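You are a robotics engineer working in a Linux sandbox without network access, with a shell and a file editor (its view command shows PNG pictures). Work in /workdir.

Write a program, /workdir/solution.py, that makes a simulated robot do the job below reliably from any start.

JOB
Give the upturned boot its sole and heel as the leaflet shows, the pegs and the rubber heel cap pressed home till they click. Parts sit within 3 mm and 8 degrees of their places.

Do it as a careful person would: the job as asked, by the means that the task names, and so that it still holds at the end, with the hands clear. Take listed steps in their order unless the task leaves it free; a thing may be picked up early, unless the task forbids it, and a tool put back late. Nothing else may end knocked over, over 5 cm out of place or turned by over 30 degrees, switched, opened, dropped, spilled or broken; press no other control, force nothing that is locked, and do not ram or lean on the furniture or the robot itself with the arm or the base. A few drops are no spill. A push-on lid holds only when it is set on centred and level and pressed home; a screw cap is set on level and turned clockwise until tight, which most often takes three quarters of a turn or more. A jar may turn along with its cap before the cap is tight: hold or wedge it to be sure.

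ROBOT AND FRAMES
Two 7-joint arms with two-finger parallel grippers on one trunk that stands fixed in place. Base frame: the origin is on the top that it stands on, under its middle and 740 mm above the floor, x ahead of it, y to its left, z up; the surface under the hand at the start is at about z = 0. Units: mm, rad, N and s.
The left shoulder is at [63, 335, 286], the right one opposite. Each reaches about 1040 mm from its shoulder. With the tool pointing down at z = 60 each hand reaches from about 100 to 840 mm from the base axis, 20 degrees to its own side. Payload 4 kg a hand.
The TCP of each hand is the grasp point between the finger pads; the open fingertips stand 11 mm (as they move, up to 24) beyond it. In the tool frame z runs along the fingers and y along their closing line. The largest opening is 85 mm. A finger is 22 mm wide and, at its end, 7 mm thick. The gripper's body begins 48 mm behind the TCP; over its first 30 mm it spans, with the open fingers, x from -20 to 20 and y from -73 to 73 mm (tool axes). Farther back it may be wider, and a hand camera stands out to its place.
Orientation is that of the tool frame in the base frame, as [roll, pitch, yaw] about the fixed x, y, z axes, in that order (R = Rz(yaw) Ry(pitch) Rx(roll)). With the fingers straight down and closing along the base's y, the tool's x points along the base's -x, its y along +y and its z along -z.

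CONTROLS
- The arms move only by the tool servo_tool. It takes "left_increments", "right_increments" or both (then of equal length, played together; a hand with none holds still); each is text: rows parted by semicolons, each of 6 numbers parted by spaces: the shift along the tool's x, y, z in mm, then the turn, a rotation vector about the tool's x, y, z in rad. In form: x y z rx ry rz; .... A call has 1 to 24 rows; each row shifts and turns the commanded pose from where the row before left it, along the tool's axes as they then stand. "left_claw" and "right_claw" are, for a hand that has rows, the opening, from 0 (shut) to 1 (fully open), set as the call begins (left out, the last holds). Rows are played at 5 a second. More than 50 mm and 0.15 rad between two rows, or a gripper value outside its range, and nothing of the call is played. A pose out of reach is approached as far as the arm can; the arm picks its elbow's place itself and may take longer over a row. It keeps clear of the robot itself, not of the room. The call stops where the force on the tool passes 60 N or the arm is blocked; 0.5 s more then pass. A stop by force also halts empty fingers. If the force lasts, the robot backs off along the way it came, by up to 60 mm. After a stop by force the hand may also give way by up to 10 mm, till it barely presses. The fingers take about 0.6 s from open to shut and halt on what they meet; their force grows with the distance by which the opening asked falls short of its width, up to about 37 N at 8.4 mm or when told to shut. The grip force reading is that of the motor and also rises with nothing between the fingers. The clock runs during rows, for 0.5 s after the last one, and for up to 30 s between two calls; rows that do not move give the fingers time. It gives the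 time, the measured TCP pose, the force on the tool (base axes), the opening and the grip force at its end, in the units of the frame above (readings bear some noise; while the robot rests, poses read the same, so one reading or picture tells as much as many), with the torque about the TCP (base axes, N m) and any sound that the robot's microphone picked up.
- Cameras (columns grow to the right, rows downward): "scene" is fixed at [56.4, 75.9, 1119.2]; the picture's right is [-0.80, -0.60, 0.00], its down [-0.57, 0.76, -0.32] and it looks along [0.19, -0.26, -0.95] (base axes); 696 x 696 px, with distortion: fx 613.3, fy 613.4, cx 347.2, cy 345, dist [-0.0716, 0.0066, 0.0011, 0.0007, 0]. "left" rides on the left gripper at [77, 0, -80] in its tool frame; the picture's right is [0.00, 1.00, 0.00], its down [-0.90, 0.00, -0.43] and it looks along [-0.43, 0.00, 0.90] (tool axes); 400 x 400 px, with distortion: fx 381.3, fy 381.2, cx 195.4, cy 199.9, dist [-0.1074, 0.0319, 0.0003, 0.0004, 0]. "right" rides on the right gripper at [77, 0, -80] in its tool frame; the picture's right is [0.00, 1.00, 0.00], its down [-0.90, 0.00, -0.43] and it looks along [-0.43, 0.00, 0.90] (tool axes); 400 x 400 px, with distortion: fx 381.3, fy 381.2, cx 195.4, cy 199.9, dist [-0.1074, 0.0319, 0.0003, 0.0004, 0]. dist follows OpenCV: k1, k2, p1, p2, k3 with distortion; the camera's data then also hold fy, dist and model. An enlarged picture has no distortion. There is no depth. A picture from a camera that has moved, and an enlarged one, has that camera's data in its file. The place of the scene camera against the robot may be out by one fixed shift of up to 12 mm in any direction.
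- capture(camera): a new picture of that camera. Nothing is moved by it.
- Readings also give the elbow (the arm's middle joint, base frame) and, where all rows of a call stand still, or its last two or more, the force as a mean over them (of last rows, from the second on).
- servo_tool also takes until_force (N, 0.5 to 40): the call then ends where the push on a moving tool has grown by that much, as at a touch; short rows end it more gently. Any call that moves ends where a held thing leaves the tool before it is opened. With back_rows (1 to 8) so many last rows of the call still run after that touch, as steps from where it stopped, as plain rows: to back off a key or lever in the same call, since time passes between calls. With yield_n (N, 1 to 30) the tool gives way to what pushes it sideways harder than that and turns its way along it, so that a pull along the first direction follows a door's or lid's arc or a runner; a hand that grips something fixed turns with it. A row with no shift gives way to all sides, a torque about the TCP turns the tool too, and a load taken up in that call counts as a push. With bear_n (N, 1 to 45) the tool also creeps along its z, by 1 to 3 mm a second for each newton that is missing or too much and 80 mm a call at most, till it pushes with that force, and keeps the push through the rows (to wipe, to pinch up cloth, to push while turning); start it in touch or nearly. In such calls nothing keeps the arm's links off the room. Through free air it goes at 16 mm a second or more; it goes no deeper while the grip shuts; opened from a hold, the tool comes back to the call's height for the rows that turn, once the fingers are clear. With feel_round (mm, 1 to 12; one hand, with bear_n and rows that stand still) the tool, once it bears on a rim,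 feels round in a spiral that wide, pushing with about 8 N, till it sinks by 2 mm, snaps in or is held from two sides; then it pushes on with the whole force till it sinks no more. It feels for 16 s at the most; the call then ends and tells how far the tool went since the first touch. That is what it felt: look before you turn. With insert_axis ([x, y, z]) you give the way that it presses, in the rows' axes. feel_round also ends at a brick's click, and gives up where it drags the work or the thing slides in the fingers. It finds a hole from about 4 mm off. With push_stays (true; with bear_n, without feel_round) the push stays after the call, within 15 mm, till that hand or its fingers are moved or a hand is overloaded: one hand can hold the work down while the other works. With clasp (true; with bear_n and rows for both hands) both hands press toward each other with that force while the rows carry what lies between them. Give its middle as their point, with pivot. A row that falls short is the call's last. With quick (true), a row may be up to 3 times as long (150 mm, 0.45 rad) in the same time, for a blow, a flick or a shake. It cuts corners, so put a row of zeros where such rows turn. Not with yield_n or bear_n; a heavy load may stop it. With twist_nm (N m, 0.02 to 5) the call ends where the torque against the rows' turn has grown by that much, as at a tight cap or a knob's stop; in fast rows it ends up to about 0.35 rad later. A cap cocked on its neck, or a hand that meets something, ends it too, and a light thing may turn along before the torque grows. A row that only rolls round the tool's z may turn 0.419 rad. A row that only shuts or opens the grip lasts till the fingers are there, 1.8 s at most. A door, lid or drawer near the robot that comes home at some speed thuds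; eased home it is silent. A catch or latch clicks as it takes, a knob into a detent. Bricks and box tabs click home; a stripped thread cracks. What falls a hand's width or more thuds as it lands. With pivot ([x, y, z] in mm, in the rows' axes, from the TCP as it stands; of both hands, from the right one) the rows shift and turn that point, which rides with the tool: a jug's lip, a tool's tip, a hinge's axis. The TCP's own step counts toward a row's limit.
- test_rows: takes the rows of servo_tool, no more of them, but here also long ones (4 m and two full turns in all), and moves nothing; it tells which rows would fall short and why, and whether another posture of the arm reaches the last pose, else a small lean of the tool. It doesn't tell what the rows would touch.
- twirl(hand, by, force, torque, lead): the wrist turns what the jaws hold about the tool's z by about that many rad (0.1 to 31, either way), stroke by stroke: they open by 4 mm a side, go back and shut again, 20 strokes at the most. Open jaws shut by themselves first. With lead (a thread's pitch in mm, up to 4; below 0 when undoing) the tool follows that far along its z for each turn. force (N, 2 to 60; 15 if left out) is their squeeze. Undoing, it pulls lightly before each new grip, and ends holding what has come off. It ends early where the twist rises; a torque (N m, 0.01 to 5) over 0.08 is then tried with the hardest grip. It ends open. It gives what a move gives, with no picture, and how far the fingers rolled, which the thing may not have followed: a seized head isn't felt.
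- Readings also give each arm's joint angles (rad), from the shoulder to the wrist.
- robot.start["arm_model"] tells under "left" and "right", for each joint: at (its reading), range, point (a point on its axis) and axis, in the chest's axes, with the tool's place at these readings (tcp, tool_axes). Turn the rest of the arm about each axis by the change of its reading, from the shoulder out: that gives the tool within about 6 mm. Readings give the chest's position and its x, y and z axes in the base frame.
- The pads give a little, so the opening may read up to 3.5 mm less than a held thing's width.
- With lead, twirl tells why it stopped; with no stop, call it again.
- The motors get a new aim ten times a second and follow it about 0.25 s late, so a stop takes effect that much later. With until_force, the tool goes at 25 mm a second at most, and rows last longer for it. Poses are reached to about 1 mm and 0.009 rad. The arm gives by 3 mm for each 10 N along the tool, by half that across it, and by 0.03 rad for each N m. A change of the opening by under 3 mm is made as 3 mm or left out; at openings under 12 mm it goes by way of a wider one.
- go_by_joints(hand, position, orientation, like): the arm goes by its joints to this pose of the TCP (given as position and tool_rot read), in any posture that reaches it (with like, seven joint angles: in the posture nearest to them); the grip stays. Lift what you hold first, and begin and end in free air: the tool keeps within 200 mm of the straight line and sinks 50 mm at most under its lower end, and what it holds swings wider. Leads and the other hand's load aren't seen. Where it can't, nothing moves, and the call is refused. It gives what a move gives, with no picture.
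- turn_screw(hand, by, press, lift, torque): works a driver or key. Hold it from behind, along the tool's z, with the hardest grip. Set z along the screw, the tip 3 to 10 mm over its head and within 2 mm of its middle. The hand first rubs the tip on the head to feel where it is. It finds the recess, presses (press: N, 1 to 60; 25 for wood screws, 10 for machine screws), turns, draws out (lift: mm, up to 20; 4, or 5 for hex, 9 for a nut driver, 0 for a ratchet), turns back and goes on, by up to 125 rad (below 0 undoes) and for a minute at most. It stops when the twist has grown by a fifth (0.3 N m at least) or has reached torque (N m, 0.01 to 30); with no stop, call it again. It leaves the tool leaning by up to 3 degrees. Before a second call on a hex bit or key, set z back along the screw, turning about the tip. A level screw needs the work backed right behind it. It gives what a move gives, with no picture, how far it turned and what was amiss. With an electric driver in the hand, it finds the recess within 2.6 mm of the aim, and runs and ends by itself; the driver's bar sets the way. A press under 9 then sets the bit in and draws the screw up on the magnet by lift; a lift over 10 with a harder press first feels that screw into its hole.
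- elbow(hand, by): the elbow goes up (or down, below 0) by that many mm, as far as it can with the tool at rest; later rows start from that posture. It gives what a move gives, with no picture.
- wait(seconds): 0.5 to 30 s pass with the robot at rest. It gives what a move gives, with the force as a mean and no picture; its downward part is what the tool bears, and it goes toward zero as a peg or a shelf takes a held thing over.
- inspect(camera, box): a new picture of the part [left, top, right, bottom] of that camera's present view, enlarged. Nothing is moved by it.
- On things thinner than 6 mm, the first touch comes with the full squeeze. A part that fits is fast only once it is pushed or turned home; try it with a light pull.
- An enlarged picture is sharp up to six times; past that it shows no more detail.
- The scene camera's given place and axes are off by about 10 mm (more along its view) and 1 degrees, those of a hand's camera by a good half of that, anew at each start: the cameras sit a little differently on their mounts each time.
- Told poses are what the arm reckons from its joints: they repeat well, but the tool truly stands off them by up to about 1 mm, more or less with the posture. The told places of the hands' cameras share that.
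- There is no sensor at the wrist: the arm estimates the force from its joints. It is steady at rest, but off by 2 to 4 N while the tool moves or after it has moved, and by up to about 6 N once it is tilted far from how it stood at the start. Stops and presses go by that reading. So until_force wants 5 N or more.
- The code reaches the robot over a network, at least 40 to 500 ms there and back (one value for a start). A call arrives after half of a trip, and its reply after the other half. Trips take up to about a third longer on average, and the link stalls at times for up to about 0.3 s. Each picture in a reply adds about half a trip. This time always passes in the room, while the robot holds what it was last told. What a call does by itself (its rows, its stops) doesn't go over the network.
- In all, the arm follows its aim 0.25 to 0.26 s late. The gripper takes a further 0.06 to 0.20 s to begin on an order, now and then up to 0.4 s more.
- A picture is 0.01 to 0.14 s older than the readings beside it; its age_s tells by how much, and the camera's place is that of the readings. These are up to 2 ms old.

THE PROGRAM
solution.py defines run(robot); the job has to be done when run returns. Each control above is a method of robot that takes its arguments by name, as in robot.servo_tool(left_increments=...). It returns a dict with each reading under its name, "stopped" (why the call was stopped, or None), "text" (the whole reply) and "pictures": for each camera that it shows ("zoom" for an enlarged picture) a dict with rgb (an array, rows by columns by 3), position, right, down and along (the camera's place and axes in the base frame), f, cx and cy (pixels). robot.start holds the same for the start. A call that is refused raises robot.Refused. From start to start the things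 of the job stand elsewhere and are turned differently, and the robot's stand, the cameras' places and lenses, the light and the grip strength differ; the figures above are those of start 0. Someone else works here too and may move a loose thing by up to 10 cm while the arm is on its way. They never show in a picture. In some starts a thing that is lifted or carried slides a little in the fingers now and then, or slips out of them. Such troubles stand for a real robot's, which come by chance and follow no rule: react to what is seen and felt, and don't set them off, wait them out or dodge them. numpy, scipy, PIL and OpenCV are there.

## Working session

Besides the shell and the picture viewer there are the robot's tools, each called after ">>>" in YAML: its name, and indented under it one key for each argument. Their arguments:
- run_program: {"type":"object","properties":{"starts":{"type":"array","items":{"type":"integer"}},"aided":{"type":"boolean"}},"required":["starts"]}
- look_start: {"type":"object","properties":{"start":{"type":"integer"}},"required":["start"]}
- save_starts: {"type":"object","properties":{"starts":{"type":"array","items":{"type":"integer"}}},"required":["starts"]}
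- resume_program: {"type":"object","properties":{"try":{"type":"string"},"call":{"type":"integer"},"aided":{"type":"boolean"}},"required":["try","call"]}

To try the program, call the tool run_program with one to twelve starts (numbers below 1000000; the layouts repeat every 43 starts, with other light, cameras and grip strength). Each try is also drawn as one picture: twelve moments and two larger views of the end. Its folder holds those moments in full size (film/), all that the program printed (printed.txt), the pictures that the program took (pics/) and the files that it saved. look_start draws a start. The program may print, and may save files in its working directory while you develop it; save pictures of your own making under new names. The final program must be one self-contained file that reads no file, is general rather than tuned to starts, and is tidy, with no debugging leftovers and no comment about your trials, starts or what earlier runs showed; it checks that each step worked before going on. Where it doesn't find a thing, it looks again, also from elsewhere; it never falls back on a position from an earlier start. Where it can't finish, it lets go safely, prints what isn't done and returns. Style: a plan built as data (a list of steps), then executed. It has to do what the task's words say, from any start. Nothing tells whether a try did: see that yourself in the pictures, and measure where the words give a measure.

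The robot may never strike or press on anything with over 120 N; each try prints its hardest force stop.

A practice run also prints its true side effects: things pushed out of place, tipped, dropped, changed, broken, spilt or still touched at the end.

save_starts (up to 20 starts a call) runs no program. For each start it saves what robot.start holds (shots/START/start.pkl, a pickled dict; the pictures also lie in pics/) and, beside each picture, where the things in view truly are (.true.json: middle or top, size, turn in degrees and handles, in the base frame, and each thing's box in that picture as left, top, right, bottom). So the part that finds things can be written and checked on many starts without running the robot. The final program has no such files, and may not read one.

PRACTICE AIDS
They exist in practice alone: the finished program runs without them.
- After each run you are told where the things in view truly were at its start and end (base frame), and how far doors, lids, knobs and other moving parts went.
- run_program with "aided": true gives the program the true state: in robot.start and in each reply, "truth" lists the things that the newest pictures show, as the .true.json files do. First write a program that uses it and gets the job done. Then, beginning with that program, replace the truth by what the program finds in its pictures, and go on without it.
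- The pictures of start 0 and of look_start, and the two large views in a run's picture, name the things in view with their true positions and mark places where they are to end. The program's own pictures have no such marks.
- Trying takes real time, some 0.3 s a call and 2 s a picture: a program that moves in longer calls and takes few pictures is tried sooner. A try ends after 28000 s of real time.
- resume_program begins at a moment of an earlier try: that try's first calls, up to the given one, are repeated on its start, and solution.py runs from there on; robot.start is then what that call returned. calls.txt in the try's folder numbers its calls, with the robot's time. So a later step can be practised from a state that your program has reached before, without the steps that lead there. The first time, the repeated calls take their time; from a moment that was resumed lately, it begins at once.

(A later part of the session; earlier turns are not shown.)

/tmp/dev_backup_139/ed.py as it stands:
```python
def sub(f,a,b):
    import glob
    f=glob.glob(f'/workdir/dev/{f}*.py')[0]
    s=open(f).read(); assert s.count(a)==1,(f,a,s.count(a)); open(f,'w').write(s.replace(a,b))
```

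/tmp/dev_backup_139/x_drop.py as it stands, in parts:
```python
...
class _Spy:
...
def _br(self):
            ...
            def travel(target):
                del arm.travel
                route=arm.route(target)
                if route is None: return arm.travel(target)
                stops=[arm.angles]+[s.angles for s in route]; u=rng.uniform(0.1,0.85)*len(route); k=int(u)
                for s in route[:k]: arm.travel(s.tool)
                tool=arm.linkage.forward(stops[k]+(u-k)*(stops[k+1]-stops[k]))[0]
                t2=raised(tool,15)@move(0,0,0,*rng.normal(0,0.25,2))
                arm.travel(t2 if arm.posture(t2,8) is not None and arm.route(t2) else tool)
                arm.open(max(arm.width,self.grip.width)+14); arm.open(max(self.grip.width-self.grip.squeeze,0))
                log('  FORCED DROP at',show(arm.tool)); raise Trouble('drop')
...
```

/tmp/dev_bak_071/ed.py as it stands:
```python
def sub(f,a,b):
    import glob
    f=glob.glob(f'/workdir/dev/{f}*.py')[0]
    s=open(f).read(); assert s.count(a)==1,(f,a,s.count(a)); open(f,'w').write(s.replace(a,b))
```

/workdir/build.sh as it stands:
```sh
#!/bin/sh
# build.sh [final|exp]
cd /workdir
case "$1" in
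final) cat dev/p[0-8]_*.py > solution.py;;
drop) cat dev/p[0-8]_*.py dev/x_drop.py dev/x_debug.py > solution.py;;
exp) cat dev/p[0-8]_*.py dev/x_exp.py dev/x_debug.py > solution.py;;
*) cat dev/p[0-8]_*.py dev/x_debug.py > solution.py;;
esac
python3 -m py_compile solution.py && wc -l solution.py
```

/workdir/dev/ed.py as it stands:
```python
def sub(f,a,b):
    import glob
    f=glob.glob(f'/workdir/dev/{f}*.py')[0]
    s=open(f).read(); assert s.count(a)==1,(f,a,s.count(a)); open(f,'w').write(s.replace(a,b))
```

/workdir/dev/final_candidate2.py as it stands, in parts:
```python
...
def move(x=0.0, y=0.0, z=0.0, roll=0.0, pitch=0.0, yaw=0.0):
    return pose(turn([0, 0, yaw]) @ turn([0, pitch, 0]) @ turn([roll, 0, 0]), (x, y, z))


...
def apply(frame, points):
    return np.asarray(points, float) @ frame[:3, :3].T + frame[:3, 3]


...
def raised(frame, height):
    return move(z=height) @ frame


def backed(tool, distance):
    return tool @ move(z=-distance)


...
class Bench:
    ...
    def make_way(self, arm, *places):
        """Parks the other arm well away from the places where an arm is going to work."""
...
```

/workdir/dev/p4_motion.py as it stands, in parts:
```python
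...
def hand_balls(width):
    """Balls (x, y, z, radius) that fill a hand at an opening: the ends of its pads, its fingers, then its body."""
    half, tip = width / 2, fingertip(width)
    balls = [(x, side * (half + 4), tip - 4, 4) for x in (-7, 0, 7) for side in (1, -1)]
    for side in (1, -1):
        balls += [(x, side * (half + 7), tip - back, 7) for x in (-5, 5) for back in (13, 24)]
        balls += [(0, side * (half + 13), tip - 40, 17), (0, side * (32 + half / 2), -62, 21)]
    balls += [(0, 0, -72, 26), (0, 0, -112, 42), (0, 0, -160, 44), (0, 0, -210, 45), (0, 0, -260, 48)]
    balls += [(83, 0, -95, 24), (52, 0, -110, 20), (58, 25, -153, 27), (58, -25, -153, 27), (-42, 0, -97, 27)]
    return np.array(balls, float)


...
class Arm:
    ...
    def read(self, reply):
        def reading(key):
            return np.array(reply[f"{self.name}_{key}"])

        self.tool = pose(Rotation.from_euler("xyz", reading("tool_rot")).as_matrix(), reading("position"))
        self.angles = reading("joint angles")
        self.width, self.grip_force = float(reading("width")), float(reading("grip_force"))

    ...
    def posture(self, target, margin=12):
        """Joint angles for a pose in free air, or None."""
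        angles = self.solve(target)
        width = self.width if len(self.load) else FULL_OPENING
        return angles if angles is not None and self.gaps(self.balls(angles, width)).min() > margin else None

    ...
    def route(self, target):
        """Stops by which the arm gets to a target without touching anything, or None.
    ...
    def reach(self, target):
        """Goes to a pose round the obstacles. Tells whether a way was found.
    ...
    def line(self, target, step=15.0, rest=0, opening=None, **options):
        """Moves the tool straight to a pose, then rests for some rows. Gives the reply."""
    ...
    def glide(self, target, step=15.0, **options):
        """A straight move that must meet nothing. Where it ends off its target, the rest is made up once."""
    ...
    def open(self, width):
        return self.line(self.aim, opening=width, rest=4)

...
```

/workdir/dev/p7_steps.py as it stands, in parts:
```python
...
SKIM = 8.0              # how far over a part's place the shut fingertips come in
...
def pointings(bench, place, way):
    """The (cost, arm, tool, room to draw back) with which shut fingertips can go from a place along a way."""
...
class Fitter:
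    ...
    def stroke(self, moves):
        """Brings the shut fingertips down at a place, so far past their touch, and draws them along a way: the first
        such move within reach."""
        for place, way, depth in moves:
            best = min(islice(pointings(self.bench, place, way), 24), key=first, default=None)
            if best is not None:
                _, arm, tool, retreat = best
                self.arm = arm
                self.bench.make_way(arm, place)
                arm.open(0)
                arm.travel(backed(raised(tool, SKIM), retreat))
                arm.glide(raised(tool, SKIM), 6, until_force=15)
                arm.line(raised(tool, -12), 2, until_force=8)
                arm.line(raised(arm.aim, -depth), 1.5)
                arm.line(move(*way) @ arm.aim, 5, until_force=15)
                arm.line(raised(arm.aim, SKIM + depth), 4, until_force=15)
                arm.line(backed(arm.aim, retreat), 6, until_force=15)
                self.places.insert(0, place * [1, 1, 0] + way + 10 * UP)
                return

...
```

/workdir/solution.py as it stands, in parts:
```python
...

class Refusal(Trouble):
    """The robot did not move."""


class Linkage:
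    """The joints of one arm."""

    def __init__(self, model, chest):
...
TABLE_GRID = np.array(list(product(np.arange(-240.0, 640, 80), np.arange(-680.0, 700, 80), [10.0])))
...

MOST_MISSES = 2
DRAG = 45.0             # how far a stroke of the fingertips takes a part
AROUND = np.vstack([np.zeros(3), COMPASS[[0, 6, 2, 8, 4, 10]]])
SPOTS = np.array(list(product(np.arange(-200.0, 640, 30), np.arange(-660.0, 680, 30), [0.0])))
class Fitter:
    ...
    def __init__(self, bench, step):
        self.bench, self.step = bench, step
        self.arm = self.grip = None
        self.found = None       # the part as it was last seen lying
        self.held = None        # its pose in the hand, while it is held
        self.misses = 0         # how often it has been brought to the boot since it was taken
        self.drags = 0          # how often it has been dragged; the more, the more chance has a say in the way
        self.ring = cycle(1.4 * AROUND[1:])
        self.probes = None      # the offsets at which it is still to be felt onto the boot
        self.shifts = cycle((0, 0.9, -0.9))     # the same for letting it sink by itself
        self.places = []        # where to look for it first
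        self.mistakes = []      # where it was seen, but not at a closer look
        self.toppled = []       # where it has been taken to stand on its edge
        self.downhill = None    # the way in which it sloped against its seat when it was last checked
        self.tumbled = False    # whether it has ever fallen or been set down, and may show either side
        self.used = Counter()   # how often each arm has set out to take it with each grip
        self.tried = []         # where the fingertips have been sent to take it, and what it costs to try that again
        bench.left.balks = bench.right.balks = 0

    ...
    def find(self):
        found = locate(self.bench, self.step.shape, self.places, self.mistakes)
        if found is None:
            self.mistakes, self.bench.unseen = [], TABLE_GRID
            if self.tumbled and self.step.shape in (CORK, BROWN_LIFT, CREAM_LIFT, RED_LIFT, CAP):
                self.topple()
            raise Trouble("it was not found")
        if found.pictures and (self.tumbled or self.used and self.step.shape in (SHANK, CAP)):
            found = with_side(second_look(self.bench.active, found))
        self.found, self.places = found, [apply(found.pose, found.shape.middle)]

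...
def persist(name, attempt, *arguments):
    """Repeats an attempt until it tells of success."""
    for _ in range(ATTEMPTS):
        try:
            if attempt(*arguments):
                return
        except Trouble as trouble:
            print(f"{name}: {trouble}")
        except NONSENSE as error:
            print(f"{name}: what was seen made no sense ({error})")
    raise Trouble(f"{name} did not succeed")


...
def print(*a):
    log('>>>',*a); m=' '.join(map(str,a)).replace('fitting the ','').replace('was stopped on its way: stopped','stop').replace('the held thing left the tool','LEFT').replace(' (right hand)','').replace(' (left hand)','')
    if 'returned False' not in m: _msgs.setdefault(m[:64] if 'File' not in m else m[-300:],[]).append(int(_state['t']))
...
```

```bash
cd /workdir/dev; cat > /tmp/e2.py <<'EOF'
from ed import *
sub('p4','(0, side * (32 + half / 2), -62, 21)]','(0, side * (41 + half / 3.6), -64, 21)]')
sub('p7','''        for place, way, depth in moves:
            best = min(islice(pointings(self.bench, place, way), 24), key=first, default=None)
            if best is not None:
                _, arm, tool, retreat = best
                self.arm = arm
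                self.bench.make_way(arm, place)
                arm.open(0)
                arm.travel(backed(raised(tool, SKIM), retreat))
                arm.glide(raised(tool, SKIM), 6, until_force=15)
                arm.line(raised(tool, -12), 2, until_force=8)
                arm.line(raised(arm.aim, -depth), 1.5)
''','''        choices = ((*best, place, way, depth) for place, way, depth in moves
                   for best in sorted(islice(pointings(self.bench, place, way), 24), key=first)[:1])
        for _, arm, tool, retreat, place, way, depth in islice(choices, 4):
            self.arm = arm
            self.bench.make_way(arm, place)
            arm.open(0)
            if any(arm.reach(backed(raised(tool, SKIM), retreat)) for _ in range(3)):
                arm.glide(raised(tool, SKIM), 6, until_force=15)
                arm.line(raised(tool, -12), 2, until_force=8)
                if arm.tool[2, 3] > tool[2, 3] + 5:
                    arm.line(raised(tool, -12), 2, until_force=8)
                arm.line(raised(arm.aim, -depth), 1.5)
''')
EOF
PYTHONPATH=.:$PYTHONPATH python3 /tmp/e2.py; cd ..; awk 'length>120 {print FILENAME": "FNR}' dev/p[0-8]_*.py; cp dev/x_drop.py /tmp/x_drop_old.py
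python3 - <<'EOF'
s=open('/workdir/dev/x_drop.py').read()
a=s.index("                route=arm.route(target)"); b=s.index("                arm.open(max(arm.width,self.grip.width)+14)")
s=s[:a]+'''                for _ in range(12):
                    spot=apply(self.bench.room.boot,(rng.uniform(20,135),rng.choice([-1,1])*rng.uniform(39,48),75))
                    t2=target@move(0,0,0,*rng.normal(0,0.15,2)); t2[:3,3]=spot
                    if arm.posture(t2,8) is not None and arm.reach(t2): break
'''+s[b:]
open('/workdir/dev/x_drop.py','w').write(s)
EOF
./build.sh drop
```

```text
2307 solution.py
```

>>> run_program:
  starts: [318,302,303,304,305,306,307,309,310,311,312,313]
  aided: true

```text
start 318: the program ran to its end; ended at 1017 s after 418 calls; force stops 0; side effects: none; picture: runs/146_start318/film.png
truly, at the start (base frame, mm): leather midsole middle [174.0, 90.0, 5.0], turned -56.0 degrees; rubber outsole middle [292.0, 308.0, 12.0], turned 52.0 degrees; brown heel lift middle [465.0, -338.0, 19.0], turned -93.0 degrees; cream heel lift middle [473.0, -169.0, 19.0], turned -93.0 degrees; red heel lift middle [469.0, -254.0, 19.0], turned -93.0 degrees; steel shank middle [373.0, -165.0, 19.0], turned -93.0 degrees; cork filler middle [369.0, -250.0, 19.0], turned -93.0 degrees; beech peg middle [240.0, -117.0, 21.0], turned -87.0 degrees; beech peg middle [242.0, -157.0, 21.0], turned -87.0 degrees; beech peg middle [244.0, -197.0, 21.0], turned -87.0 degrees; rubber heel cap middle [365.0, -335.0, 21.0], turned -93.0 degrees; leaflet middle [641.0, 67.0, 133.0], turned -90.0 degrees; heel board middle [414.0, -252.0, 9.0], turned -93.0 degrees
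truly, at the end (base frame, mm): leather midsole middle [174.0, 90.0, 5.0], turned -56.0 degrees; rubber outsole middle [292.0, 308.0, 12.0], turned 52.0 degrees; brown heel lift middle [465.0, -338.0, 19.0], turned -93.0 degrees; cream heel lift middle [473.0, -169.0, 19.0], turned -93.0 degrees; red heel lift middle [469.0, -254.0, 19.0], turned -93.0 degrees; steel shank middle [373.0, -165.0, 19.0], turned -93.0 degrees; cork filler middle [369.0, -250.0, 19.0], turned -93.0 degrees; beech peg middle [305.0, 104.0, 152.0], turned -178.0 degrees; beech peg middle [317.0, 126.0, 152.0], turned 164.0 degrees; beech peg middle [329.0, 104.0, 152.0], turned -56.0 degrees; rubber heel cap middle [365.0, -335.0, 21.0], turned -93.0 degrees; sole board middle [411.0, 305.0, 14.0], turned -85.0 degrees; leaflet middle [641.0, 67.0, 133.0], turned -90.0 degrees; peg block middle [242.0, -156.0, 8.0], turned -87.0 degrees; heel board middle [414.0, -252.0, 9.0], turned -93.0 degrees
FAILED: []
peg 1: drop @175 | peg 1: press @176 | peg 1: probe [-0.7  1.2] @284 | peg 2: drop @321 | peg 2: press @323x2 | peg 2: set_down @379 | peg 3: it was not found @826 | peg 3: the left arm stop: LEFT; the commanded pose is now the me @913 | peg 3: press @914

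start 302: the program did not end by itself; ended at 2762 s after 944 calls; force stops 0; side effects: none; picture: runs/146_start302/film.png
truly, at the start (base frame, mm): leather midsole middle [169.0, 267.0, 5.0], turned 91.0 degrees; rubber outsole middle [159.0, 77.0, 12.0], turned -169.0 degrees; brown heel lift middle [436.0, -297.0, 19.0], turned -91.0 degrees; cream heel lift middle [438.0, -128.0, 19.0], turned -91.0 degrees; red heel lift middle [437.0, -213.0, 19.0], turned -91.0 degrees; steel shank middle [338.0, -128.0, 19.0], turned -91.0 degrees; cork filler middle [337.0, -213.0, 19.0], turned -91.0 degrees; beech peg middle [202.0, -35.0, 21.0], turned -76.0 degrees; beech peg middle [212.0, -74.0, 21.0], turned -76.0 degrees; beech peg middle [221.0, -113.0, 21.0], turned -76.0 degrees; rubber heel cap middle [336.0, -297.0, 21.0], turned -91.0 degrees; leaflet middle [559.0, 231.0, 133.0], turned -88.0 degrees
truly, at the end (base frame, mm): leather midsole middle [170.0, 267.0, 5.0], turned 91.0 degrees; rubber outsole middle [159.0, 77.0, 12.0], turned -169.0 degrees; brown heel lift middle [436.0, -297.0, 19.0], turned -91.0 degrees; red heel lift middle [437.0, -213.0, 19.0], turned -91.0 degrees; cork filler middle [337.0, -213.0, 19.0], turned -91.0 degrees; rubber heel cap middle [336.0, -297.0, 21.0], turned -91.0 degrees; peg block middle [212.0, -74.0, 8.0], turned -76.0 degrees; heel board middle [382.0, -213.0, 9.0], turned -91.0 degrees

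start 303: the program ran to its end; ended at 2166 s after 774 calls; force stops 0; side effects: none; picture: runs/146_start303/film.png
truly, at the start (base frame, mm): leather midsole middle [176.0, 141.0, 10.0], turned -127.0 degrees; rubber outsole middle [415.0, -115.0, 6.0], turned -104.0 degrees; brown heel lift middle [469.0, -479.0, 19.0], turned -81.0 degrees; cream heel lift middle [443.0, -312.0, 19.0], turned -81.0 degrees; red heel lift middle [456.0, -396.0, 19.0], turned -81.0 degrees; steel shank middle [345.0, -328.0, 19.0], turned -81.0 degrees; cork filler middle [358.0, -412.0, 19.0], turned -81.0 degrees; beech peg middle [219.0, -342.0, 21.0], turned -74.0 degrees; beech peg middle [230.0, -381.0, 21.0], turned -74.0 degrees; beech peg middle [242.0, -419.0, 21.0], turned -74.0 degrees; rubber heel cap middle [371.0, -496.0, 21.0], turned -81.0 degrees; leaflet middle [647.0, -154.0, 133.0], turned -89.0 degrees; sole board middle [314.0, 136.0, 14.0], turned -92.0 degrees; heel board middle [402.0, -405.0, 9.0], turned -81.0 degrees
truly, at the end (base frame, mm): leather midsole middle [176.0, 141.0, 10.0], turned -127.0 degrees; rubber outsole middle [427.0, -113.0, 6.0], turned -97.0 degrees; brown heel lift middle [469.0, -479.0, 19.0], turned -81.0 degrees; cream heel lift middle [443.0, -312.0, 19.0], turned -81.0 degrees; red heel lift middle [456.0, -396.0, 19.0], turned -81.0 degrees; steel shank middle [345.0, -328.0, 19.0], turned -81.0 degrees; cork filler middle [358.0, -412.0, 19.0], turned -81.0 degrees; beech peg middle [304.0, -95.0, 152.0], turned -45.0 degrees; beech peg middle [344.0, -233.0, 3.0], turned 67.0 degrees; beech peg middle [375.0, -96.0, 3.0], turned 180.0 degrees; rubber heel cap middle [371.0, -496.0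, 21.0], turned -81.0 degrees; sole board middle [314.0, 136.0, 14.0], turned -92.0 degrees; leaflet middle [647.0, -154.0, 133.0], turned -89.0 degrees; heel board middle [402.0, -405.0, 9.0], turned -81.0 degrees; peg block middle [230.0, -381.0, 8.0], turned -74.0 degrees
FAILED: ['peg 2', 'peg 3']
peg 1: drop @190 | peg 1: press @191x6 | peg 1: the fingers met something on their way down @246x3 | MOVED rubber outsole [3. 1. 0.] @256 | peg 1: it does not lie where it was seen @365x2 | peg 1: drag_out @470 | peg 1: no hand could take it where it lay @491 | MOVED rubber outsole [4. 1. 0.] @501 | peg 1: the fingers did not close on it @545 | MOVED rubber outsole [4. 0. 0.] @552 | peg 1: probe [-1.4  0. ] @667 | peg 2: drop @711 | peg 2: press @713x2 | peg 2: the fingers met something on their way down @789x4 | peg 2: the fingers did not close on it @858x3 | peg 2: it does not lie where it was seen @893 | peg 2: drag_out @975x2 | peg 2: no hand could take it where it lay @993x2 | peg 2: it has slipped out @1035 | peg 3: the fingers met something on their way down @1333x5 | peg 3: it does not lie where it was seen @1393x2 | peg 3: the right arm stop: the arm was blocked (hand on somethin @1407 | peg 3: drag_out @1448 | peg 3: no hand could take it where it lay @1486 | peg 3: it has slipped out @1525x2 | refused @2033x2 | peg 3: it was not found @2110

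start 304: the program ran to its end; ended at 893 s after 394 calls; force stops 0; side effects: none; picture: runs/146_start304/film.png
truly, at the start (base frame, mm): leather midsole middle [426.0, 357.0, 13.0], turned -117.0 degrees; rubber outsole middle [205.0, 264.0, 9.0], turned -58.0 degrees; brown heel lift middle [412.0, -361.0, 19.0], turned -92.0 degrees; cream heel lift middle [418.0, -191.0, 19.0], turned -92.0 degrees; red heel lift middle [415.0, -277.0, 19.0], turned -92.0 degrees; steel shank middle [319.0, -189.0, 19.0], turned -92.0 degrees; cork filler middle [315.0, -274.0, 19.0], turned -92.0 degrees; beech peg middle [189.0, -225.0, 21.0], turned -118.0 degrees; beech peg middle [170.0, -261.0, 21.0], turned -118.0 degrees; beech peg middle [152.0, -296.0, 21.0], turned -118.0 degrees; rubber heel cap middle [312.0, -358.0, 21.0], turned -92.0 degrees; leaflet middle [591.0, -38.0, 133.0], turned -92.0 degrees; heel board middle [360.0, -275.0, 9.0], turned -92.0 degrees; peg block middle [170.0, -261.0, 8.0], turned -118.0 degrees
truly, at the end (base frame, mm): leather midsole middle [426.0, 357.0, 13.0], turned -117.0 degrees; rubber outsole middle [205.0, 264.0, 9.0], turned -58.0 degrees; brown heel lift middle [412.0, -361.0, 19.0], turned -92.0 degrees; cream heel lift middle [418.0, -191.0, 19.0], turned -92.0 degrees; red heel lift middle [415.0, -277.0, 19.0], turned -92.0 degrees; steel shank middle [319.0, -189.0, 19.0], turned -92.0 degrees; cork filler middle [315.0, -274.0, 19.0], turned -92.0 degrees; beech peg middle [255.0, 54.0, 152.0], turned -106.0 degrees; beech peg middle [279.0, 54.0, 152.0], turned -122.0 degrees; beech peg middle [267.0, 76.0, 152.0], turned 90.0 degrees; rubber heel cap middle [312.0, -358.0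, 21.0], turned -92.0 degrees; sole board middle [353.0, 271.0, 14.0], turned -96.0 degrees; leaflet middle [591.0, -38.0, 133.0], turned -92.0 degrees; peg block middle [171.0, -262.0, 8.0], turned -117.0 degrees; heel board middle [360.0, -275.0, 9.0], turned -92.0 degrees
FAILED: []
peg 1: drop @182 | peg 1: press @184x2 | peg 2: drop @323 | peg 2: press @325x2 | peg 3: drop @469 | peg 3: press @470x5 | peg 3: drag_out @508 | peg 3: no hand could take it where it lay @532 | peg 3: the fingers met something on their way down @590 | peg 3: set_down @700 | refused @705

start 305: the program ran to its end; ended at 768 s after 368 calls; force stops 0; side effects: none; picture: runs/146_start305/film.png
truly, at the start (base frame, mm): leather midsole middle [236.0, 293.0, 8.0], turned 1.0 degrees; rubber outsole middle [409.0, 46.0, 13.0], turned -3.0 degrees; brown heel lift middle [449.0, -350.0, 19.0], turned -91.0 degrees; cream heel lift middle [452.0, -180.0, 19.0], turned -91.0 degrees; red heel lift middle [451.0, -266.0, 19.0], turned -91.0 degrees; steel shank middle [353.0, -179.0, 19.0], turned -91.0 degrees; cork filler middle [351.0, -264.0, 19.0], turned -91.0 degrees; beech peg middle [156.0, -71.0, 21.0], turned -113.0 degrees; rubber heel cap middle [349.0, -349.0, 21.0], turned -91.0 degrees; leaflet middle [648.0, 66.0, 133.0], turned -90.0 degrees; heel board middle [396.0, -265.0, 9.0], turned -91.0 degrees
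truly, at the end (base frame, mm): leather midsole middle [236.0, 293.0, 8.0], turned 1.0 degrees; rubber outsole middle [409.0, 42.0, 13.0], turned -2.0 degrees; brown heel lift middle [449.0, -350.0, 19.0], turned -91.0 degrees; cream heel lift middle [452.0, -180.0, 19.0], turned -91.0 degrees; red heel lift middle [451.0, -266.0, 19.0], turned -91.0 degrees; steel shank middle [353.0, -179.0, 19.0], turned -91.0 degrees; cork filler middle [351.0, -264.0, 19.0], turned -91.0 degrees; beech peg middle [317.0, 126.0, 152.0], turned 126.0 degrees; beech peg middle [305.0, 104.0, 152.0], turned -120.0 degrees; beech peg middle [329.0, 104.0, 152.0], turned 78.0 degrees; rubber heel cap middle [349.0, -349.0, 21.0], turned -91.0 degrees; sole board middle [365.0, 288.0, 14.0], turned -88.0 degrees; leaflet middle [648.0, 66.0, 133.0], turned -90.0 degrees; peg block middle [140.0, -108.0, 8.0], turned -113.0 degrees
FAILED: []
peg 1: drop @165 | peg 1: press @166 | peg 2: drop @275 | peg 2: press @277x6 | peg 2: the fingers met something on their way down @318x3 | peg 2: drag_out @446 | peg 2: no hand could take it where it lay @463 | MOVED rubber outsole [ 0. -3.  0.] @516 | peg 2: set_down @516 | refused @581 | peg 2: probe [-1.4  0. ] @610 | peg 3: drag_out @651 | peg 3: no hand could take it where it lay @674 | peg 3: it has slipped out @711 | peg 3: the left arm stop: LEFT; the commanded pose is now the me @714

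start 306: the program ran to its end; ended at 1362 s after 506 calls; force stops 0; side effects: none; picture: runs/146_start306/film.png
truly, at the start (base frame, mm): leather midsole middle [386.0, 126.0, 23.0], turned -84.0 degrees; rubber outsole middle [165.0, 120.0, 9.0], turned 109.0 degrees; brown heel lift middle [485.0, -513.0, 19.0], turned -89.0 degrees; cream heel lift middle [482.0, -343.0, 19.0], turned -89.0 degrees; red heel lift middle [483.0, -428.0, 19.0], turned -89.0 degrees; steel shank middle [383.0, -346.0, 19.0], turned -89.0 degrees; cork filler middle [384.0, -431.0, 19.0], turned -89.0 degrees; beech peg middle [158.0, -220.0, 21.0], turned -59.0 degrees; beech peg middle [179.0, -254.0, 21.0], turned -59.0 degrees; beech peg middle [200.0, -288.0, 21.0], turned -59.0 degrees; rubber heel cap middle [385.0, -515.0, 21.0], turned -89.0 degrees; leaflet middle [582.0, -39.0, 133.0], turned -85.0 degrees; heel board middle [429.0, -430.0, 9.0], turned -89.0 degrees; sole board middle [312.0, 142.0, 14.0], turned -90.0 degrees
truly, at the end (base frame, mm): rubber outsole middle [165.0, 120.0, 9.0], turned 109.0 degrees; brown heel lift middle [485.0, -513.0, 19.0], turned -89.0 degrees; cream heel lift middle [482.0, -343.0, 19.0], turned -89.0 degrees; red heel lift middle [483.0, -428.0, 19.0], turned -89.0 degrees; steel shank middle [383.0, -346.0, 19.0], turned -89.0 degrees; cork filler middle [384.0, -431.0, 19.0], turned -89.0 degrees; beech peg middle [329.0, -96.0, 152.0], turned -6.0 degrees; beech peg middle [317.0, -74.0, 152.0], turned 88.0 degrees; beech peg middle [305.0, -96.0, 152.0], turned -46.0 degrees; rubber heel cap middle [385.0, -515.0, 21.0], turned -89.0 degrees; sole board middle [312.0, 142.0, 14.0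], turned -90.0 degrees; leaflet middle [584.0, -39.0, 133.0], turned -84.0 degrees; peg block middle [182.0, -254.0, 8.0], turned -60.0 degrees; heel board middle [429.0, -430.0, 9.0], turned -89.0 degrees
FAILED: []
peg 1: drop @206 | peg 1: press @207 | peg 2: drop @358 | peg 2: press @360x3 | peg 2: it was not found @796 | peg 2: the fingers did not close on it @888 | MOVED leaflet [2. 0. 0.] @894 | peg 2: drag_out @905x2 | peg 2: no hand could take it where it lay @932x2 | peg 2: set_down @995 | peg 2: the right arm stop: LEFT; the commanded pose is now the m @997 | MOVED peg block [2. 0. 0.] @1127 | peg 3: drop @1137 | peg 3: press @1138 | refused @1333

start 307: the program ran to its end; ended at 4642 s after 1457 calls; force stops 0; side effects: none; picture: runs/146_start307/film.png
truly, at the start (base frame, mm): leather midsole middle [217.0, 366.0, 16.0], turned -177.0 degrees; rubber outsole middle [148.0, 162.0, 6.0], turned -38.0 degrees; brown heel lift middle [443.0, -331.0, 19.0], turned -88.0 degrees; cream heel lift middle [438.0, -161.0, 19.0], turned -88.0 degrees; red heel lift middle [441.0, -246.0, 19.0], turned -88.0 degrees; steel shank middle [339.0, -165.0, 19.0], turned -88.0 degrees; cork filler middle [341.0, -250.0, 19.0], turned -88.0 degrees; beech peg middle [202.0, -117.0, 21.0], turned -73.0 degrees; beech peg middle [214.0, -156.0, 21.0], turned -73.0 degrees; beech peg middle [226.0, -194.0, 21.0], turned -73.0 degrees; rubber heel cap middle [343.0, -334.0, 21.0], turned -88.0 degrees; heel board middle [386.0, -249.0, 9.0], turned -88.0 degrees; leaflet middle [636.0, 45.0, 133.0], turned -94.0 degrees; peg block middle [214.0, -156.0, 8.0], turned -73.0 degrees
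truly, at the end (base frame, mm): leather midsole middle [217.0, 366.0, 16.0], turned -177.0 degrees; rubber outsole middle [148.0, 162.0, 6.0], turned -38.0 degrees; brown heel lift middle [443.0, -331.0, 19.0], turned -88.0 degrees; cream heel lift middle [438.0, -161.0, 19.0], turned -88.0 degrees; red heel lift middle [441.0, -246.0, 19.0], turned -88.0 degrees; cork filler middle [341.0, -250.0, 19.0], turned -88.0 degrees; rubber heel cap middle [343.0, -334.0, 21.0], turned -88.0 degrees
FAILED: ['peg 3']
peg 1: drop @184 | peg 1: press @186 | peg 2: drop @316 | peg 2: press @318 | peg 3: drop @529 | peg 3: press @531x11 | peg 3: it was not found @873x8 | refused @2232x12 | peg 3: the left arm took another posture than was planned @2237x2 | peg 3: the left hand did not get where it was sent @4102

start 309: the program did not end by itself; ended at 1452 s after 570 calls; force stops 0; side effects: none; picture: runs/146_start309/film.png
truly, at the start (base frame, mm): leather midsole middle [457.0, 17.0, 5.0], turned -106.0 degrees; rubber outsole middle [141.0, 207.0, 18.0], turned 11.0 degrees; brown heel lift middle [453.0, -408.0, 19.0], turned -95.0 degrees; cream heel lift middle [469.0, -239.0, 19.0], turned -95.0 degrees; red heel lift middle [461.0, -324.0, 19.0], turned -95.0 degrees; steel shank middle [370.0, -231.0, 19.0], turned -95.0 degrees; cork filler middle [362.0, -316.0, 19.0], turned -95.0 degrees; rubber heel cap middle [353.0, -400.0, 21.0], turned -95.0 degrees; leaflet middle [645.0, 13.0, 133.0], turned -92.0 degrees; heel board middle [407.0, -320.0, 9.0], turned -95.0 degrees
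truly, at the end (base frame, mm): leather midsole middle [457.0, 17.0, 5.0], turned -106.0 degrees; rubber outsole middle [141.0, 207.0, 18.0], turned 11.0 degrees; brown heel lift middle [453.0, -408.0, 19.0], turned -95.0 degrees; cream heel lift middle [469.0, -239.0, 19.0], turned -95.0 degrees; red heel lift middle [461.0, -324.0, 19.0], turned -95.0 degrees; steel shank middle [370.0, -231.0, 19.0], turned -95.0 degrees; cork filler middle [362.0, -316.0, 19.0], turned -95.0 degrees; beech peg middle [329.0, 54.0, 152.0], turned 42.0 degrees; beech peg middle [305.0, 54.0, 152.0], turned -91.0 degrees; beech peg middle [300.0, 87.0, 13.0], turned -180.0 degrees; rubber heel cap middle [353.0, -400.0, 21.0], turned -95.0 degrees; sole board middle [254.0, 282.0, 14.0], turned -91.0 degrees; leaflet middle [645.0, 13.0, 133.0], turned -92.0 degrees

start 310: the program ran to its end; ended at 869 s after 390 calls; force stops 0; side effects: none; picture: runs/146_start310/film.png
truly, at the start (base frame, mm): leather midsole middle [403.0, 426.0, 25.0], turned -105.0 degrees; rubber outsole middle [210.0, 483.0, 9.0], turned -23.0 degrees; brown heel lift middle [477.0, -171.0, 19.0], turned -84.0 degrees; cream heel lift middle [461.0, -2.0, 19.0], turned -84.0 degrees; red heel lift middle [469.0, -87.0, 19.0], turned -84.0 degrees; steel shank middle [362.0, -13.0, 19.0], turned -84.0 degrees; cork filler middle [370.0, -97.0, 19.0], turned -84.0 degrees; beech peg middle [133.0, -7.0, 21.0], turned -53.0 degrees; beech peg middle [157.0, -39.0, 21.0], turned -53.0 degrees; beech peg middle [181.0, -71.0, 21.0], turned -53.0 degrees; rubber heel cap middle [378.0, -182.0, 21.0], turned -84.0 degrees; leaflet middle [646.0, 187.0, 133.0], turned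 -89.0 degrees; heel board middle [415.0, -93.0, 9.0], turned -84.0 degrees; sole board middle [349.0, 441.0, 14.0], turned -105.0 degrees
truly, at the end (base frame, mm): leather midsole middle [403.0, 426.0, 25.0], turned -105.0 degrees; rubber outsole middle [210.0, 483.0, 9.0], turned -23.0 degrees; brown heel lift middle [477.0, -171.0, 19.0], turned -84.0 degrees; cream heel lift middle [461.0, -2.0, 19.0], turned -84.0 degrees; red heel lift middle [469.0, -87.0, 19.0], turned -84.0 degrees; steel shank middle [362.0, -13.0, 19.0], turned -84.0 degrees; cork filler middle [370.0, -97.0, 19.0], turned -84.0 degrees; beech peg middle [306.0, 205.0, 152.0], turned -16.0 degrees; beech peg middle [318.0, 226.0, 152.0], turned -123.0 degrees; beech peg middle [329.0, 204.0, 152.0], turned 0.0 degrees; rubber heel cap middle [378.0, -182.0, 21.0], turned -84.0 degrees; sole board middle [349.0, 441.0, 14.0], turned -105.0 degrees; leaflet middle [647.0, 187.0, 133.0], turned -89.0 degrees; peg block middle [157.0, -39.0, 8.0], turned -53.0 degrees; heel board middle [415.0, -93.0, 9.0], turned -84.0 degrees
FAILED: []
peg 1: drop @161 | peg 1: press @162x7 | peg 1: drag_out @203x6 | peg 1: no hand could take it where it lay @224x6 | peg 2: drop @590 | peg 2: press @592 | peg 3: it does not lie where it was seen @685 | peg 3: drag_out @690 | peg 3: no hand could take it where it lay @723 | peg 3: drop @783 | peg 3: press @785 | peg 3: probe [1.4 0. ] @862

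start 311: the program ran to its end; ended at 1070 s after 419 calls; force stops 0; side effects: none; picture: runs/146_start311/film.png
truly, at the start (base frame, mm): leather midsole middle [298.0, 253.0, 5.0], turned -6.0 degrees; rubber outsole middle [216.0, 486.0, 15.0], turned -94.0 degrees; brown heel lift middle [429.0, -189.0, 19.0], turned -84.0 degrees; cream heel lift middle [411.0, -21.0, 19.0], turned -84.0 degrees; red heel lift middle [420.0, -106.0, 19.0], turned -84.0 degrees; steel shank middle [312.0, -33.0, 19.0], turned -84.0 degrees; cork filler middle [321.0, -117.0, 19.0], turned -84.0 degrees; beech peg middle [141.0, 20.0, 21.0], turned -112.0 degrees; beech peg middle [126.0, -17.0, 21.0], turned -112.0 degrees; beech peg middle [111.0, -54.0, 21.0], turned -112.0 degrees; rubber heel cap middle [330.0, -201.0, 21.0], turned -84.0 degrees; leaflet middle [589.0, 158.0, 133.0], turned -90.0 degrees; heel board middle [366.0, -112.0, 9.0], turned -84.0 degrees
truly, at the end (base frame, mm): leather midsole middle [298.0, 253.0, 5.0], turned -6.0 degrees; rubber outsole middle [216.0, 486.0, 15.0], turned -94.0 degrees; brown heel lift middle [429.0, -189.0, 19.0], turned -84.0 degrees; cream heel lift middle [411.0, -21.0, 19.0], turned -84.0 degrees; red heel lift middle [420.0, -106.0, 19.0], turned -84.0 degrees; steel shank middle [312.0, -33.0, 19.0], turned -84.0 degrees; cork filler middle [321.0, -117.0, 19.0], turned -84.0 degrees; beech peg middle [255.0, 154.0, 152.0], turned -108.0 degrees; beech peg middle [280.0, 153.0, 152.0], turned 21.0 degrees; beech peg middle [267.0, 176.0, 152.0], turned 15.0 degrees; rubber heel cap middle [330.0, -201.0, 21.0], turned -84.0 degrees; sole board middle [250.0, 405.0, 14.0],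 turned -95.0 degrees; leaflet middle [589.0, 158.0, 133.0], turned -90.0 degrees; peg block middle [105.0, -27.0, 8.0], turned -95.0 degrees; heel board middle [366.0, -112.0, 9.0], turned -84.0 degrees
FAILED: []
peg 1: drop @178 | peg 1: press @180 | peg 1: probe [-1.4  0. ] @253 | MOVED peg block [ 3. -1.  0.] @290 | peg 2: drop @298 | peg 2: press @300x5 | peg 2: drag_out @323x3 | peg 2: no hand could take it where it lay @387x3 | MOVED peg block [0. 7. 0.] @397 | MOVED peg block [-24. -16.   0.] @521 | peg 2: the fingers did not close on it @704x2 | peg 2: set_down @833 | peg 3: drop @976 | peg 3: press @978

start 312: the program ran to its end; ended at 1143 s after 475 calls; force stops 0; side effects: none; picture: runs/146_start312/film.png
truly, at the start (base frame, mm): leather midsole middle [295.0, 413.0, 15.0], turned -80.0 degrees; rubber outsole middle [315.0, 176.0, 18.0], turned 94.0 degrees; brown heel lift middle [402.0, -287.0, 19.0], turned -88.0 degrees; cream heel lift middle [395.0, -118.0, 19.0], turned -88.0 degrees; red heel lift middle [399.0, -203.0, 19.0], turned -88.0 degrees; steel shank middle [296.0, -123.0, 19.0], turned -88.0 degrees; cork filler middle [299.0, -208.0, 19.0], turned -88.0 degrees; rubber heel cap middle [303.0, -293.0, 21.0], turned -88.0 degrees; leaflet middle [567.0, 85.0, 133.0], turned -90.0 degrees; heel board middle [344.0, -206.0, 9.0], turned -88.0 degrees
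truly, at the end (base frame, mm): leather midsole middle [295.0, 413.0, 15.0], turned -80.0 degrees; rubber outsole middle [315.0, 176.0, 18.0], turned 94.0 degrees; brown heel lift middle [402.0, -287.0, 19.0], turned -88.0 degrees; cream heel lift middle [395.0, -118.0, 19.0], turned -88.0 degrees; red heel lift middle [399.0, -203.0, 19.0], turned -88.0 degrees; steel shank middle [296.0, -123.0, 19.0], turned -88.0 degrees; cork filler middle [299.0, -208.0, 19.0], turned -88.0 degrees; beech peg middle [255.0, 104.0, 152.0], turned -2.0 degrees; beech peg middle [279.0, 104.0, 152.0], turned -136.0 degrees; beech peg middle [268.0, 127.0, 153.0], turned 77.0 degrees; rubber heel cap middle [303.0, -293.0, 21.0], turned -88.0 degrees; sole board middle [247.0, 342.0, 14.0], turned -80.0 degrees; leaflet middle [567.0, 85.0, 133.0], turned -90.0 degrees; heel board middle [344.0, -206.0, 9.0], turned -88.0 degrees; peg block middle [88.0, -164.0, 8.0], turned -115.0 degrees
FAILED: []
peg 1: drop @176 | peg 1: press @177x3 | peg 1: the fingers met something on their way down @214x2 | peg 1: it was not found @521 | peg 1: the fingers did not close on it @653 | peg 1: drag_out @704 | peg 1: no hand could take it where it lay @732 | peg 2: drop @836 | peg 2: press @838x2 | peg 2: set_down @881 | refused @962 | MOVED peg block [ 2. -1.  0.] @1035 | peg 3: drop @1047 | peg 3: press @1049

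start 313: the program did not end by itself; ended at 3649 s after 1332 calls; force stops 0; side effects: none; picture: runs/146_start313/film.png
truly, at the start (base frame, mm): leather midsole middle [259.0, 388.0, 15.0], turned -167.0 degrees; rubber outsole middle [236.0, 231.0, 24.0], turned 121.0 degrees; brown heel lift middle [459.0, -329.0, 19.0], turned -88.0 degrees; cream heel lift middle [454.0, -159.0, 19.0], turned -88.0 degrees; red heel lift middle [457.0, -245.0, 19.0], turned -88.0 degrees; steel shank middle [355.0, -163.0, 19.0], turned -88.0 degrees; cork filler middle [357.0, -248.0, 19.0], turned -88.0 degrees; rubber heel cap middle [359.0, -333.0, 21.0], turned -88.0 degrees; heel board middle [402.0, -247.0, 9.0], turned -88.0 degrees; leaflet middle [633.0, 100.0, 133.0], turned -89.0 degrees
truly, at the end (base frame, mm): leather midsole middle [259.0, 388.0, 15.0], turned -167.0 degrees; rubber outsole middle [236.0, 231.0, 24.0], turned 121.0 degrees; cream heel lift middle [454.0, -159.0, 19.0], turned -88.0 degrees; red heel lift middle [457.0, -245.0, 19.0], turned -88.0 degrees; steel shank middle [355.0, -163.0, 19.0], turned -88.0 degrees; cork filler middle [357.0, -248.0, 19.0], turned -88.0 degrees; beech peg middle [305.0, 104.0, 152.0], turned -3.0 degrees; beech peg middle [323.0, 98.0, 146.0], turned -93.0 degrees; beech peg middle [329.0, 104.0, 152.0], turned -165.0 degrees; rubber heel cap middle [359.0, -333.0, 21.0], turned -88.0 degrees; heel board middle [402.0, -247.0, 9.0], turned -88.0 degrees; peg block middle [150.0, -80.0, 8.0], turned -122.0 degrees; leaflet middle [633.0, 100.0, 133.0], turned -89.0 degrees; sole board middle [288.0, 310.0, 14.0], turned -81.0 degrees
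```

```bash
cd /workdir; for s in 302 309 313; do echo "== $s"; ls -la --time-style=full-iso runs/146_start$s | awk '{print $5,$7,$9}' | tr '\n' ';'; echo; tail -c 600 runs/146_start$s/printed.txt; tail -3 runs/146_start$s/calls.txt; grep ">>>\|TRUTH\|STEP" runs/146_start$s/log.txt | cut -c1-170 | uniq -c | tail -14; tail -4 runs/146_start$s/log.txt | cut -c1-200; done; ls -d --time-style=full-iso -l runs/146* | awk '{print $7,$9}'
```

```text
== 302
  ;4096 14:19:16.043086794 .;20480 13:46:51.071015707 ..;22569 00:00:00.000000000 calls.txt;4096 14:19:15.979086792 film;937894 00:00:00.000000000 film.png;83890 14:18:33.017287155 log.txt;495376 13:48:39.433284271 noroute0.pkl;1691978 13:53:54.886044069 noroute1.pkl;1691978 13:54:03.566377601 noroute2.pkl;6981033 14:14:38.052519540 noroute3.pkl;20480 14:18:33.558233613 pics;0 13:46:29.364181074 printed.txt;123169 13:46:29.072957211 solution.py;
939 2759.8 s go_by_joints
940 2761.2 s go_by_joints
941 2761.5 s capture
      1   TRUTH [200.0, 211.0, 7.0] y-73 t104 [254.0, 155.0, 153.0] y-59 t3 [169.0, 146.0, 3.0] y-56 t90 | found [169. 145.   3.] side 1
      1 >>> peg 2: press
      1 >>> peg 2: attempt returned False
      1 >>> peg 2: press
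      2 >>> refused
      1 >>> peg 2: the right hand did not get where it was sent
      1 >>> peg 2: press
      1 >>> refused
      1   TRUTH [200.0, 211.0, 7.0] y-73 t104 [254.0, 155.0, 153.0] y-59 t3 [271.0, 174.0, 146.0] y-144 t90 | found [272. 174. 141.] side 1
      1 >>> peg 2: it does not lie where it was seen
      1 >>> peg 2: press
      1   TRUTH [200.0, 211.0, 7.0] y-73 t104 [254.0, 155.0, 153.0] y-59 t3 [271.0, 174.0, 146.0] y-144 t90 | found [201. 211.   5.] side 1
      1 STEP peg 3 call 358
      4 >>> peg 3: it was not found
  l reach t2728 #929 [510.1 486.5 281.7] err [ 0.   -0.16  0.39  0.1  -0.35 -0.02] w85.1/0 F[-0.  2. -1.]   
  l reach t2734 #931 [ 98.1 -93.9 228.3] err [-0.63 -0.59  0.36 -0.21  0.    0.  ] w85.1/0 F[-2.  2. -2.]   
   route right 8 cpu 2.7
  r reach t2761 #940 [-546.1 -388.5  126.5] err [-0.83  0.35  0.2   0.17  0.11  0.11] w85.1/0 F[-2. -0.  0.]   
== 309
  ;4096 14:05:27.215056501 .;20480 13:46:51.071015707 ..;13309 00:00:00.000000000 calls.txt;4096 14:05:27.179056500 film;933458 00:00:00.000000000 film.png;41139 14:05:00.974404237 log.txt;2261753 13:54:41.854311759 noroute0.pkl;2261753 13:54:54.854328244 noroute1.pkl;2261753 13:55:16.125350287 noroute2.pkl;5513113 14:04:45.282270782 noroute3.pkl;12288 14:05:01.445673609 pics;0 13:46:51.409441870 printed.txt;123169 13:46:51.079376130 solution.py;
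565 1442.8 s go_by_joints
566 1452.3 s go_by_joints
567 1452.4 s capture
      1 >>> peg 1: press
      1   TRUTH [243.0, -35.0, 3.0] y-124 t90 [133.0, -150.0, 21.0] y-91 t0 [132.0, -190.0, 21.0] y-91 t0 | found [ 133. -151.   21.] side 1
      1 STEP peg 2 call 114
      1   TRUTH [132.0, -190.0, 21.0] y-91 t0 | found [ 131. -191.   21.] side 1
      1 >>> peg 2: drop
      1 >>> peg 2: press
      1   TRUTH [243.0, -35.0, 3.0] y-124 t90 [300.0, 87.0, 13.0] y-180 t90 | found [243. -35.   3.] side 1
      1 STEP peg 3 call 175
      1 >>> peg 3: it was not found
      2 >>> refused
      1 >>> peg 3: the left arm took another posture than was planned
      1 >>> peg 3: it was not found
      1 >>> refused
      1 >>> peg 3: it was not found
   route left None cpu 6.1
  l reach t1354 #560 [321.5 162.7 288.2] err [-544.88  243.03 -184.61  -10.33  -18.19   59.42] w84.8/0 F[-0.  1.  2.]   
   route left 6 cpu 4.0
  l reach t1452 #566 [327.7 164.5 288.2] err [-0.06  0.37  0.18 -0.03  0.11 -0.16] w84.8/0 F[ 2. -0.  1.]   
== 313
  ;4096 14:30:59.383112501 .;20480 13:46:51.071015707 ..;32351 00:00:00.000000000 calls.txt;4096 14:30:59.283112497 film;907399 00:00:00.000000000 film.png;101008 14:30:09.732646408 log.txt;2680009 13:57:13.256586425 noroute0.pkl;2680009 13:57:23.626190097 noroute1.pkl;2680009 13:57:36.898196966 noroute2.pkl;11758857 14:27:40.969183655 noroute3.pkl;24576 14:30:10.126547644 pics;0 13:46:09.111014173 printed.txt;123169 13:46:08.787732350 solution.py;
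1323 3641.9 s go_by_joints
1324 3649.1 s go_by_joints
1325 3649.2 s capture
      1 >>> peg 3: press
      2 >>> refused
      1 >>> peg 3: the left hand did not get where it was sent
      1 >>> peg 3: press
      1 >>> peg 3: it was not found
      1 >>> peg 3: press
      1 >>> peg 3: it was not found
      1 >>> peg 3: press
      2 >>> refused
      1 >>> peg 3: it was not found
      1 >>> peg 3: press
      2 >>> refused
      1 >>> peg 3: the left arm took another posture than was planned
      1 >>> peg 3: press
  l reach t3632 #1319 [326.7 352.  124.2] err [-0.16 -0.3   0.4   0.06 -0.    0.1 ] w85.2/0 F[2. 1. 2.]   
  l reach t3637 #1321 [509.4 -85.  292.4] err [ 0.09  0.94 -0.45 -0.02 -0.18 -0.  ] w85.2/0 F[-0.  1.  2.]   
  l reach t3642 #1323 [446.3 226.5 400. ] err [ 0.16 -0.16 -0.38  0.13  0.2  -0.21] w85.2/0 F[-0. -0.  1.]   
  r reach t3649 #1324 [ 336.8 -268.2  123.5] err [-0.77 -0.98  0.23 -0.11  0.11  0.2 ] w85.2/0 F[ 1. -0.  2.]   
14:19:16.043086794 runs/146_start302
14:13:06.951073304 runs/146_start303
13:57:57.535040066 runs/146_start304
13:56:25.163036690 runs/146_start305
14:06:35.839059009 runs/146_start306
14:38:45.555129539 runs/146_start307
14:05:27.215056501 runs/146_start309
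13:57:59.419040135 runs/146_start310
14:01:38.623048146 runs/146_start311
14:00:27.015045529 runs/146_start312
14:30:59.383112501 runs/146_start313
13:59:00.399042363 runs/146_start318
```

```bash
cd /workdir; cat /sys/fs/cgroup/memory.max /sys/fs/cgroup/memory.peak /sys/fs/cgroup/memory.events 2>/dev/null | tr '\n' ' '; echo; free -m | head -2; grep -n "overviews" dev/p[0-8]_*.py; grep -n "^def locate" -A42 dev/p6_parts.py; grep -n "cache" dev/p[0-8]_*.py; for f in runs/1[0-4][0-9]_start*/log.txt; do n=$(grep -c "it was not found" $f); [ $n -ge 2 ] && echo -n "$(dirname $f | cut -d/ -f2):$n:$(grep -c 'Not done\|FAILED' $f) "; done; echo
```

```text
               total        used        free      shared  buff/cache   available
Mem:            3984         326        3688          13         187        3658
dev/p5_job.py:31:        self.overviews = []
dev/p5_job.py:39:        self.overviews.append(picture)
dev/p5_job.py:82:        for picture in self.overviews + [self.left.first_view, self.right.first_view]:
dev/p6_parts.py:124:        unread = [picture for picture in bench.overviews if picture not in read]
dev/p6_parts.py:202:    hints = chain.from_iterable(spot(edge, picture, shape.size / 2) for picture in bench.overviews[-40:])
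dev/p7_steps.py:327:        found, picture = self.found, self.bench.overviews[-1]
190:def locate(bench, shape, places, mistakes):
191-    """Finds a loose part, first at the places where it was last known to be, but not where it was mistaken twice."""
192-    bench.searched = [(shape, place) for place in mistakes if np.sum(length(mistakes - place) < 45) > 1]
193-    if shape is not PEG:
194-        return search(bench, shape, leads(bench, shape, places))
195-    return (search(bench, PEG, places) or peg_in_block(bench, bool(places))
196-            or search(bench, PEG, leads(bench, LYING_PEG, places)))
197-
198-
199-def on_edge(bench, shape, ruled_out):
200-    """The frame, with y across it, in which most pictures agree that a small plate stands on its edge, or None."""
201-    edge = Plate(rounded_box(0, 0, shape.size, 8, 3), 0.1, shape.colour)
202-    hints = chain.from_iterable(spot(edge, picture, shape.size / 2) for picture in bench.overviews[-40:])
203-    frames = [frame for score, frame in hints if score > 0.35 and bench.room.distance(frame[None, :3, 3])[0] > 25
204-              and all(length(frame[:3, 3] - place) > 20 for place in ruled_out)]
205-    return max(frames, key=lambda frame: sum(length((frame - other)[:3, 3]) < 8 for other in frames), default=None)
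100_start182:9:1 100_start186:2:1 122_start248:5:1 122_start308:6:1 146_start302:4:0 146_start307:8:1 146_start309:3:0 146_start313:6:0 
```

```bash
cd /workdir/dev; cat > /tmp/e3.py <<'EOF'
from ed import *
sub('p4','''class Refusal(Trouble):
    """The robot did not move."""
''','''class Refusal(Trouble):
    """The robot did not move."""


class Impasse(Trouble):
    """Starting over would not help."""
''')
sub('p7','MOST_MISSES = 2\n','MOST_MISSES = 2\nMOST_SEARCHES = 3\n')
sub('p7','''        self.drags = 0          #''','''        self.searches = 0       # how often in a row the whole table has been searched for it in vain
        self.drags = 0          #''')
sub('p7','''        if found is None:
            self.mistakes, self.bench.unseen = [], TABLE_GRID
''','''        self.searches = self.searches + 1 if found is None else 0
        if self.searches == MOST_SEARCHES:
            raise Impasse("it is nowhere to be seen")
        if found is None:
            self.mistakes, self.bench.unseen = [], TABLE_GRID
''')
sub('p8','''            print(f"{name}: {trouble}")
''','''            print(f"{name}: {trouble}")
            if isinstance(trouble, Impasse):
                break
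''')
EOF
PYTHONPATH=.:$PYTHONPATH python3 /tmp/e3.py; cd ..; awk 'length>120 {print FILENAME": "FNR}' dev/p[0-8]_*.py; ./build.sh final; cp solution.py dev/final_candidate3.py; grep -n "Impasse\|searches\|MOST_SEARCHES" solution.py; grep -c "pickle\|open('\|truth" solution.py; python3 -c "import solution; print([s.name for s in solution.PLAN])"
```

```text
2119 solution.py
669:class Impasse(Trouble):
1544:MOST_SEARCHES = 3
1559:        self.searches = 0       # how often in a row the whole table has been searched for it in vain
1612:        self.searches = self.searches + 1 if found is None else 0
1613:        if self.searches == MOST_SEARCHES:
1614:            raise Impasse("it is nowhere to be seen")
2075:            if isinstance(trouble, Impasse):
0
['peg 1', 'peg 2', 'peg 3', 'steel shank', 'cork filler', 'leather midsole', 'rubber outsole', 'brown heel lift', 'cream heel lift', 'red heel lift', 'rubber heel cap', 'alignment of the soles']
```

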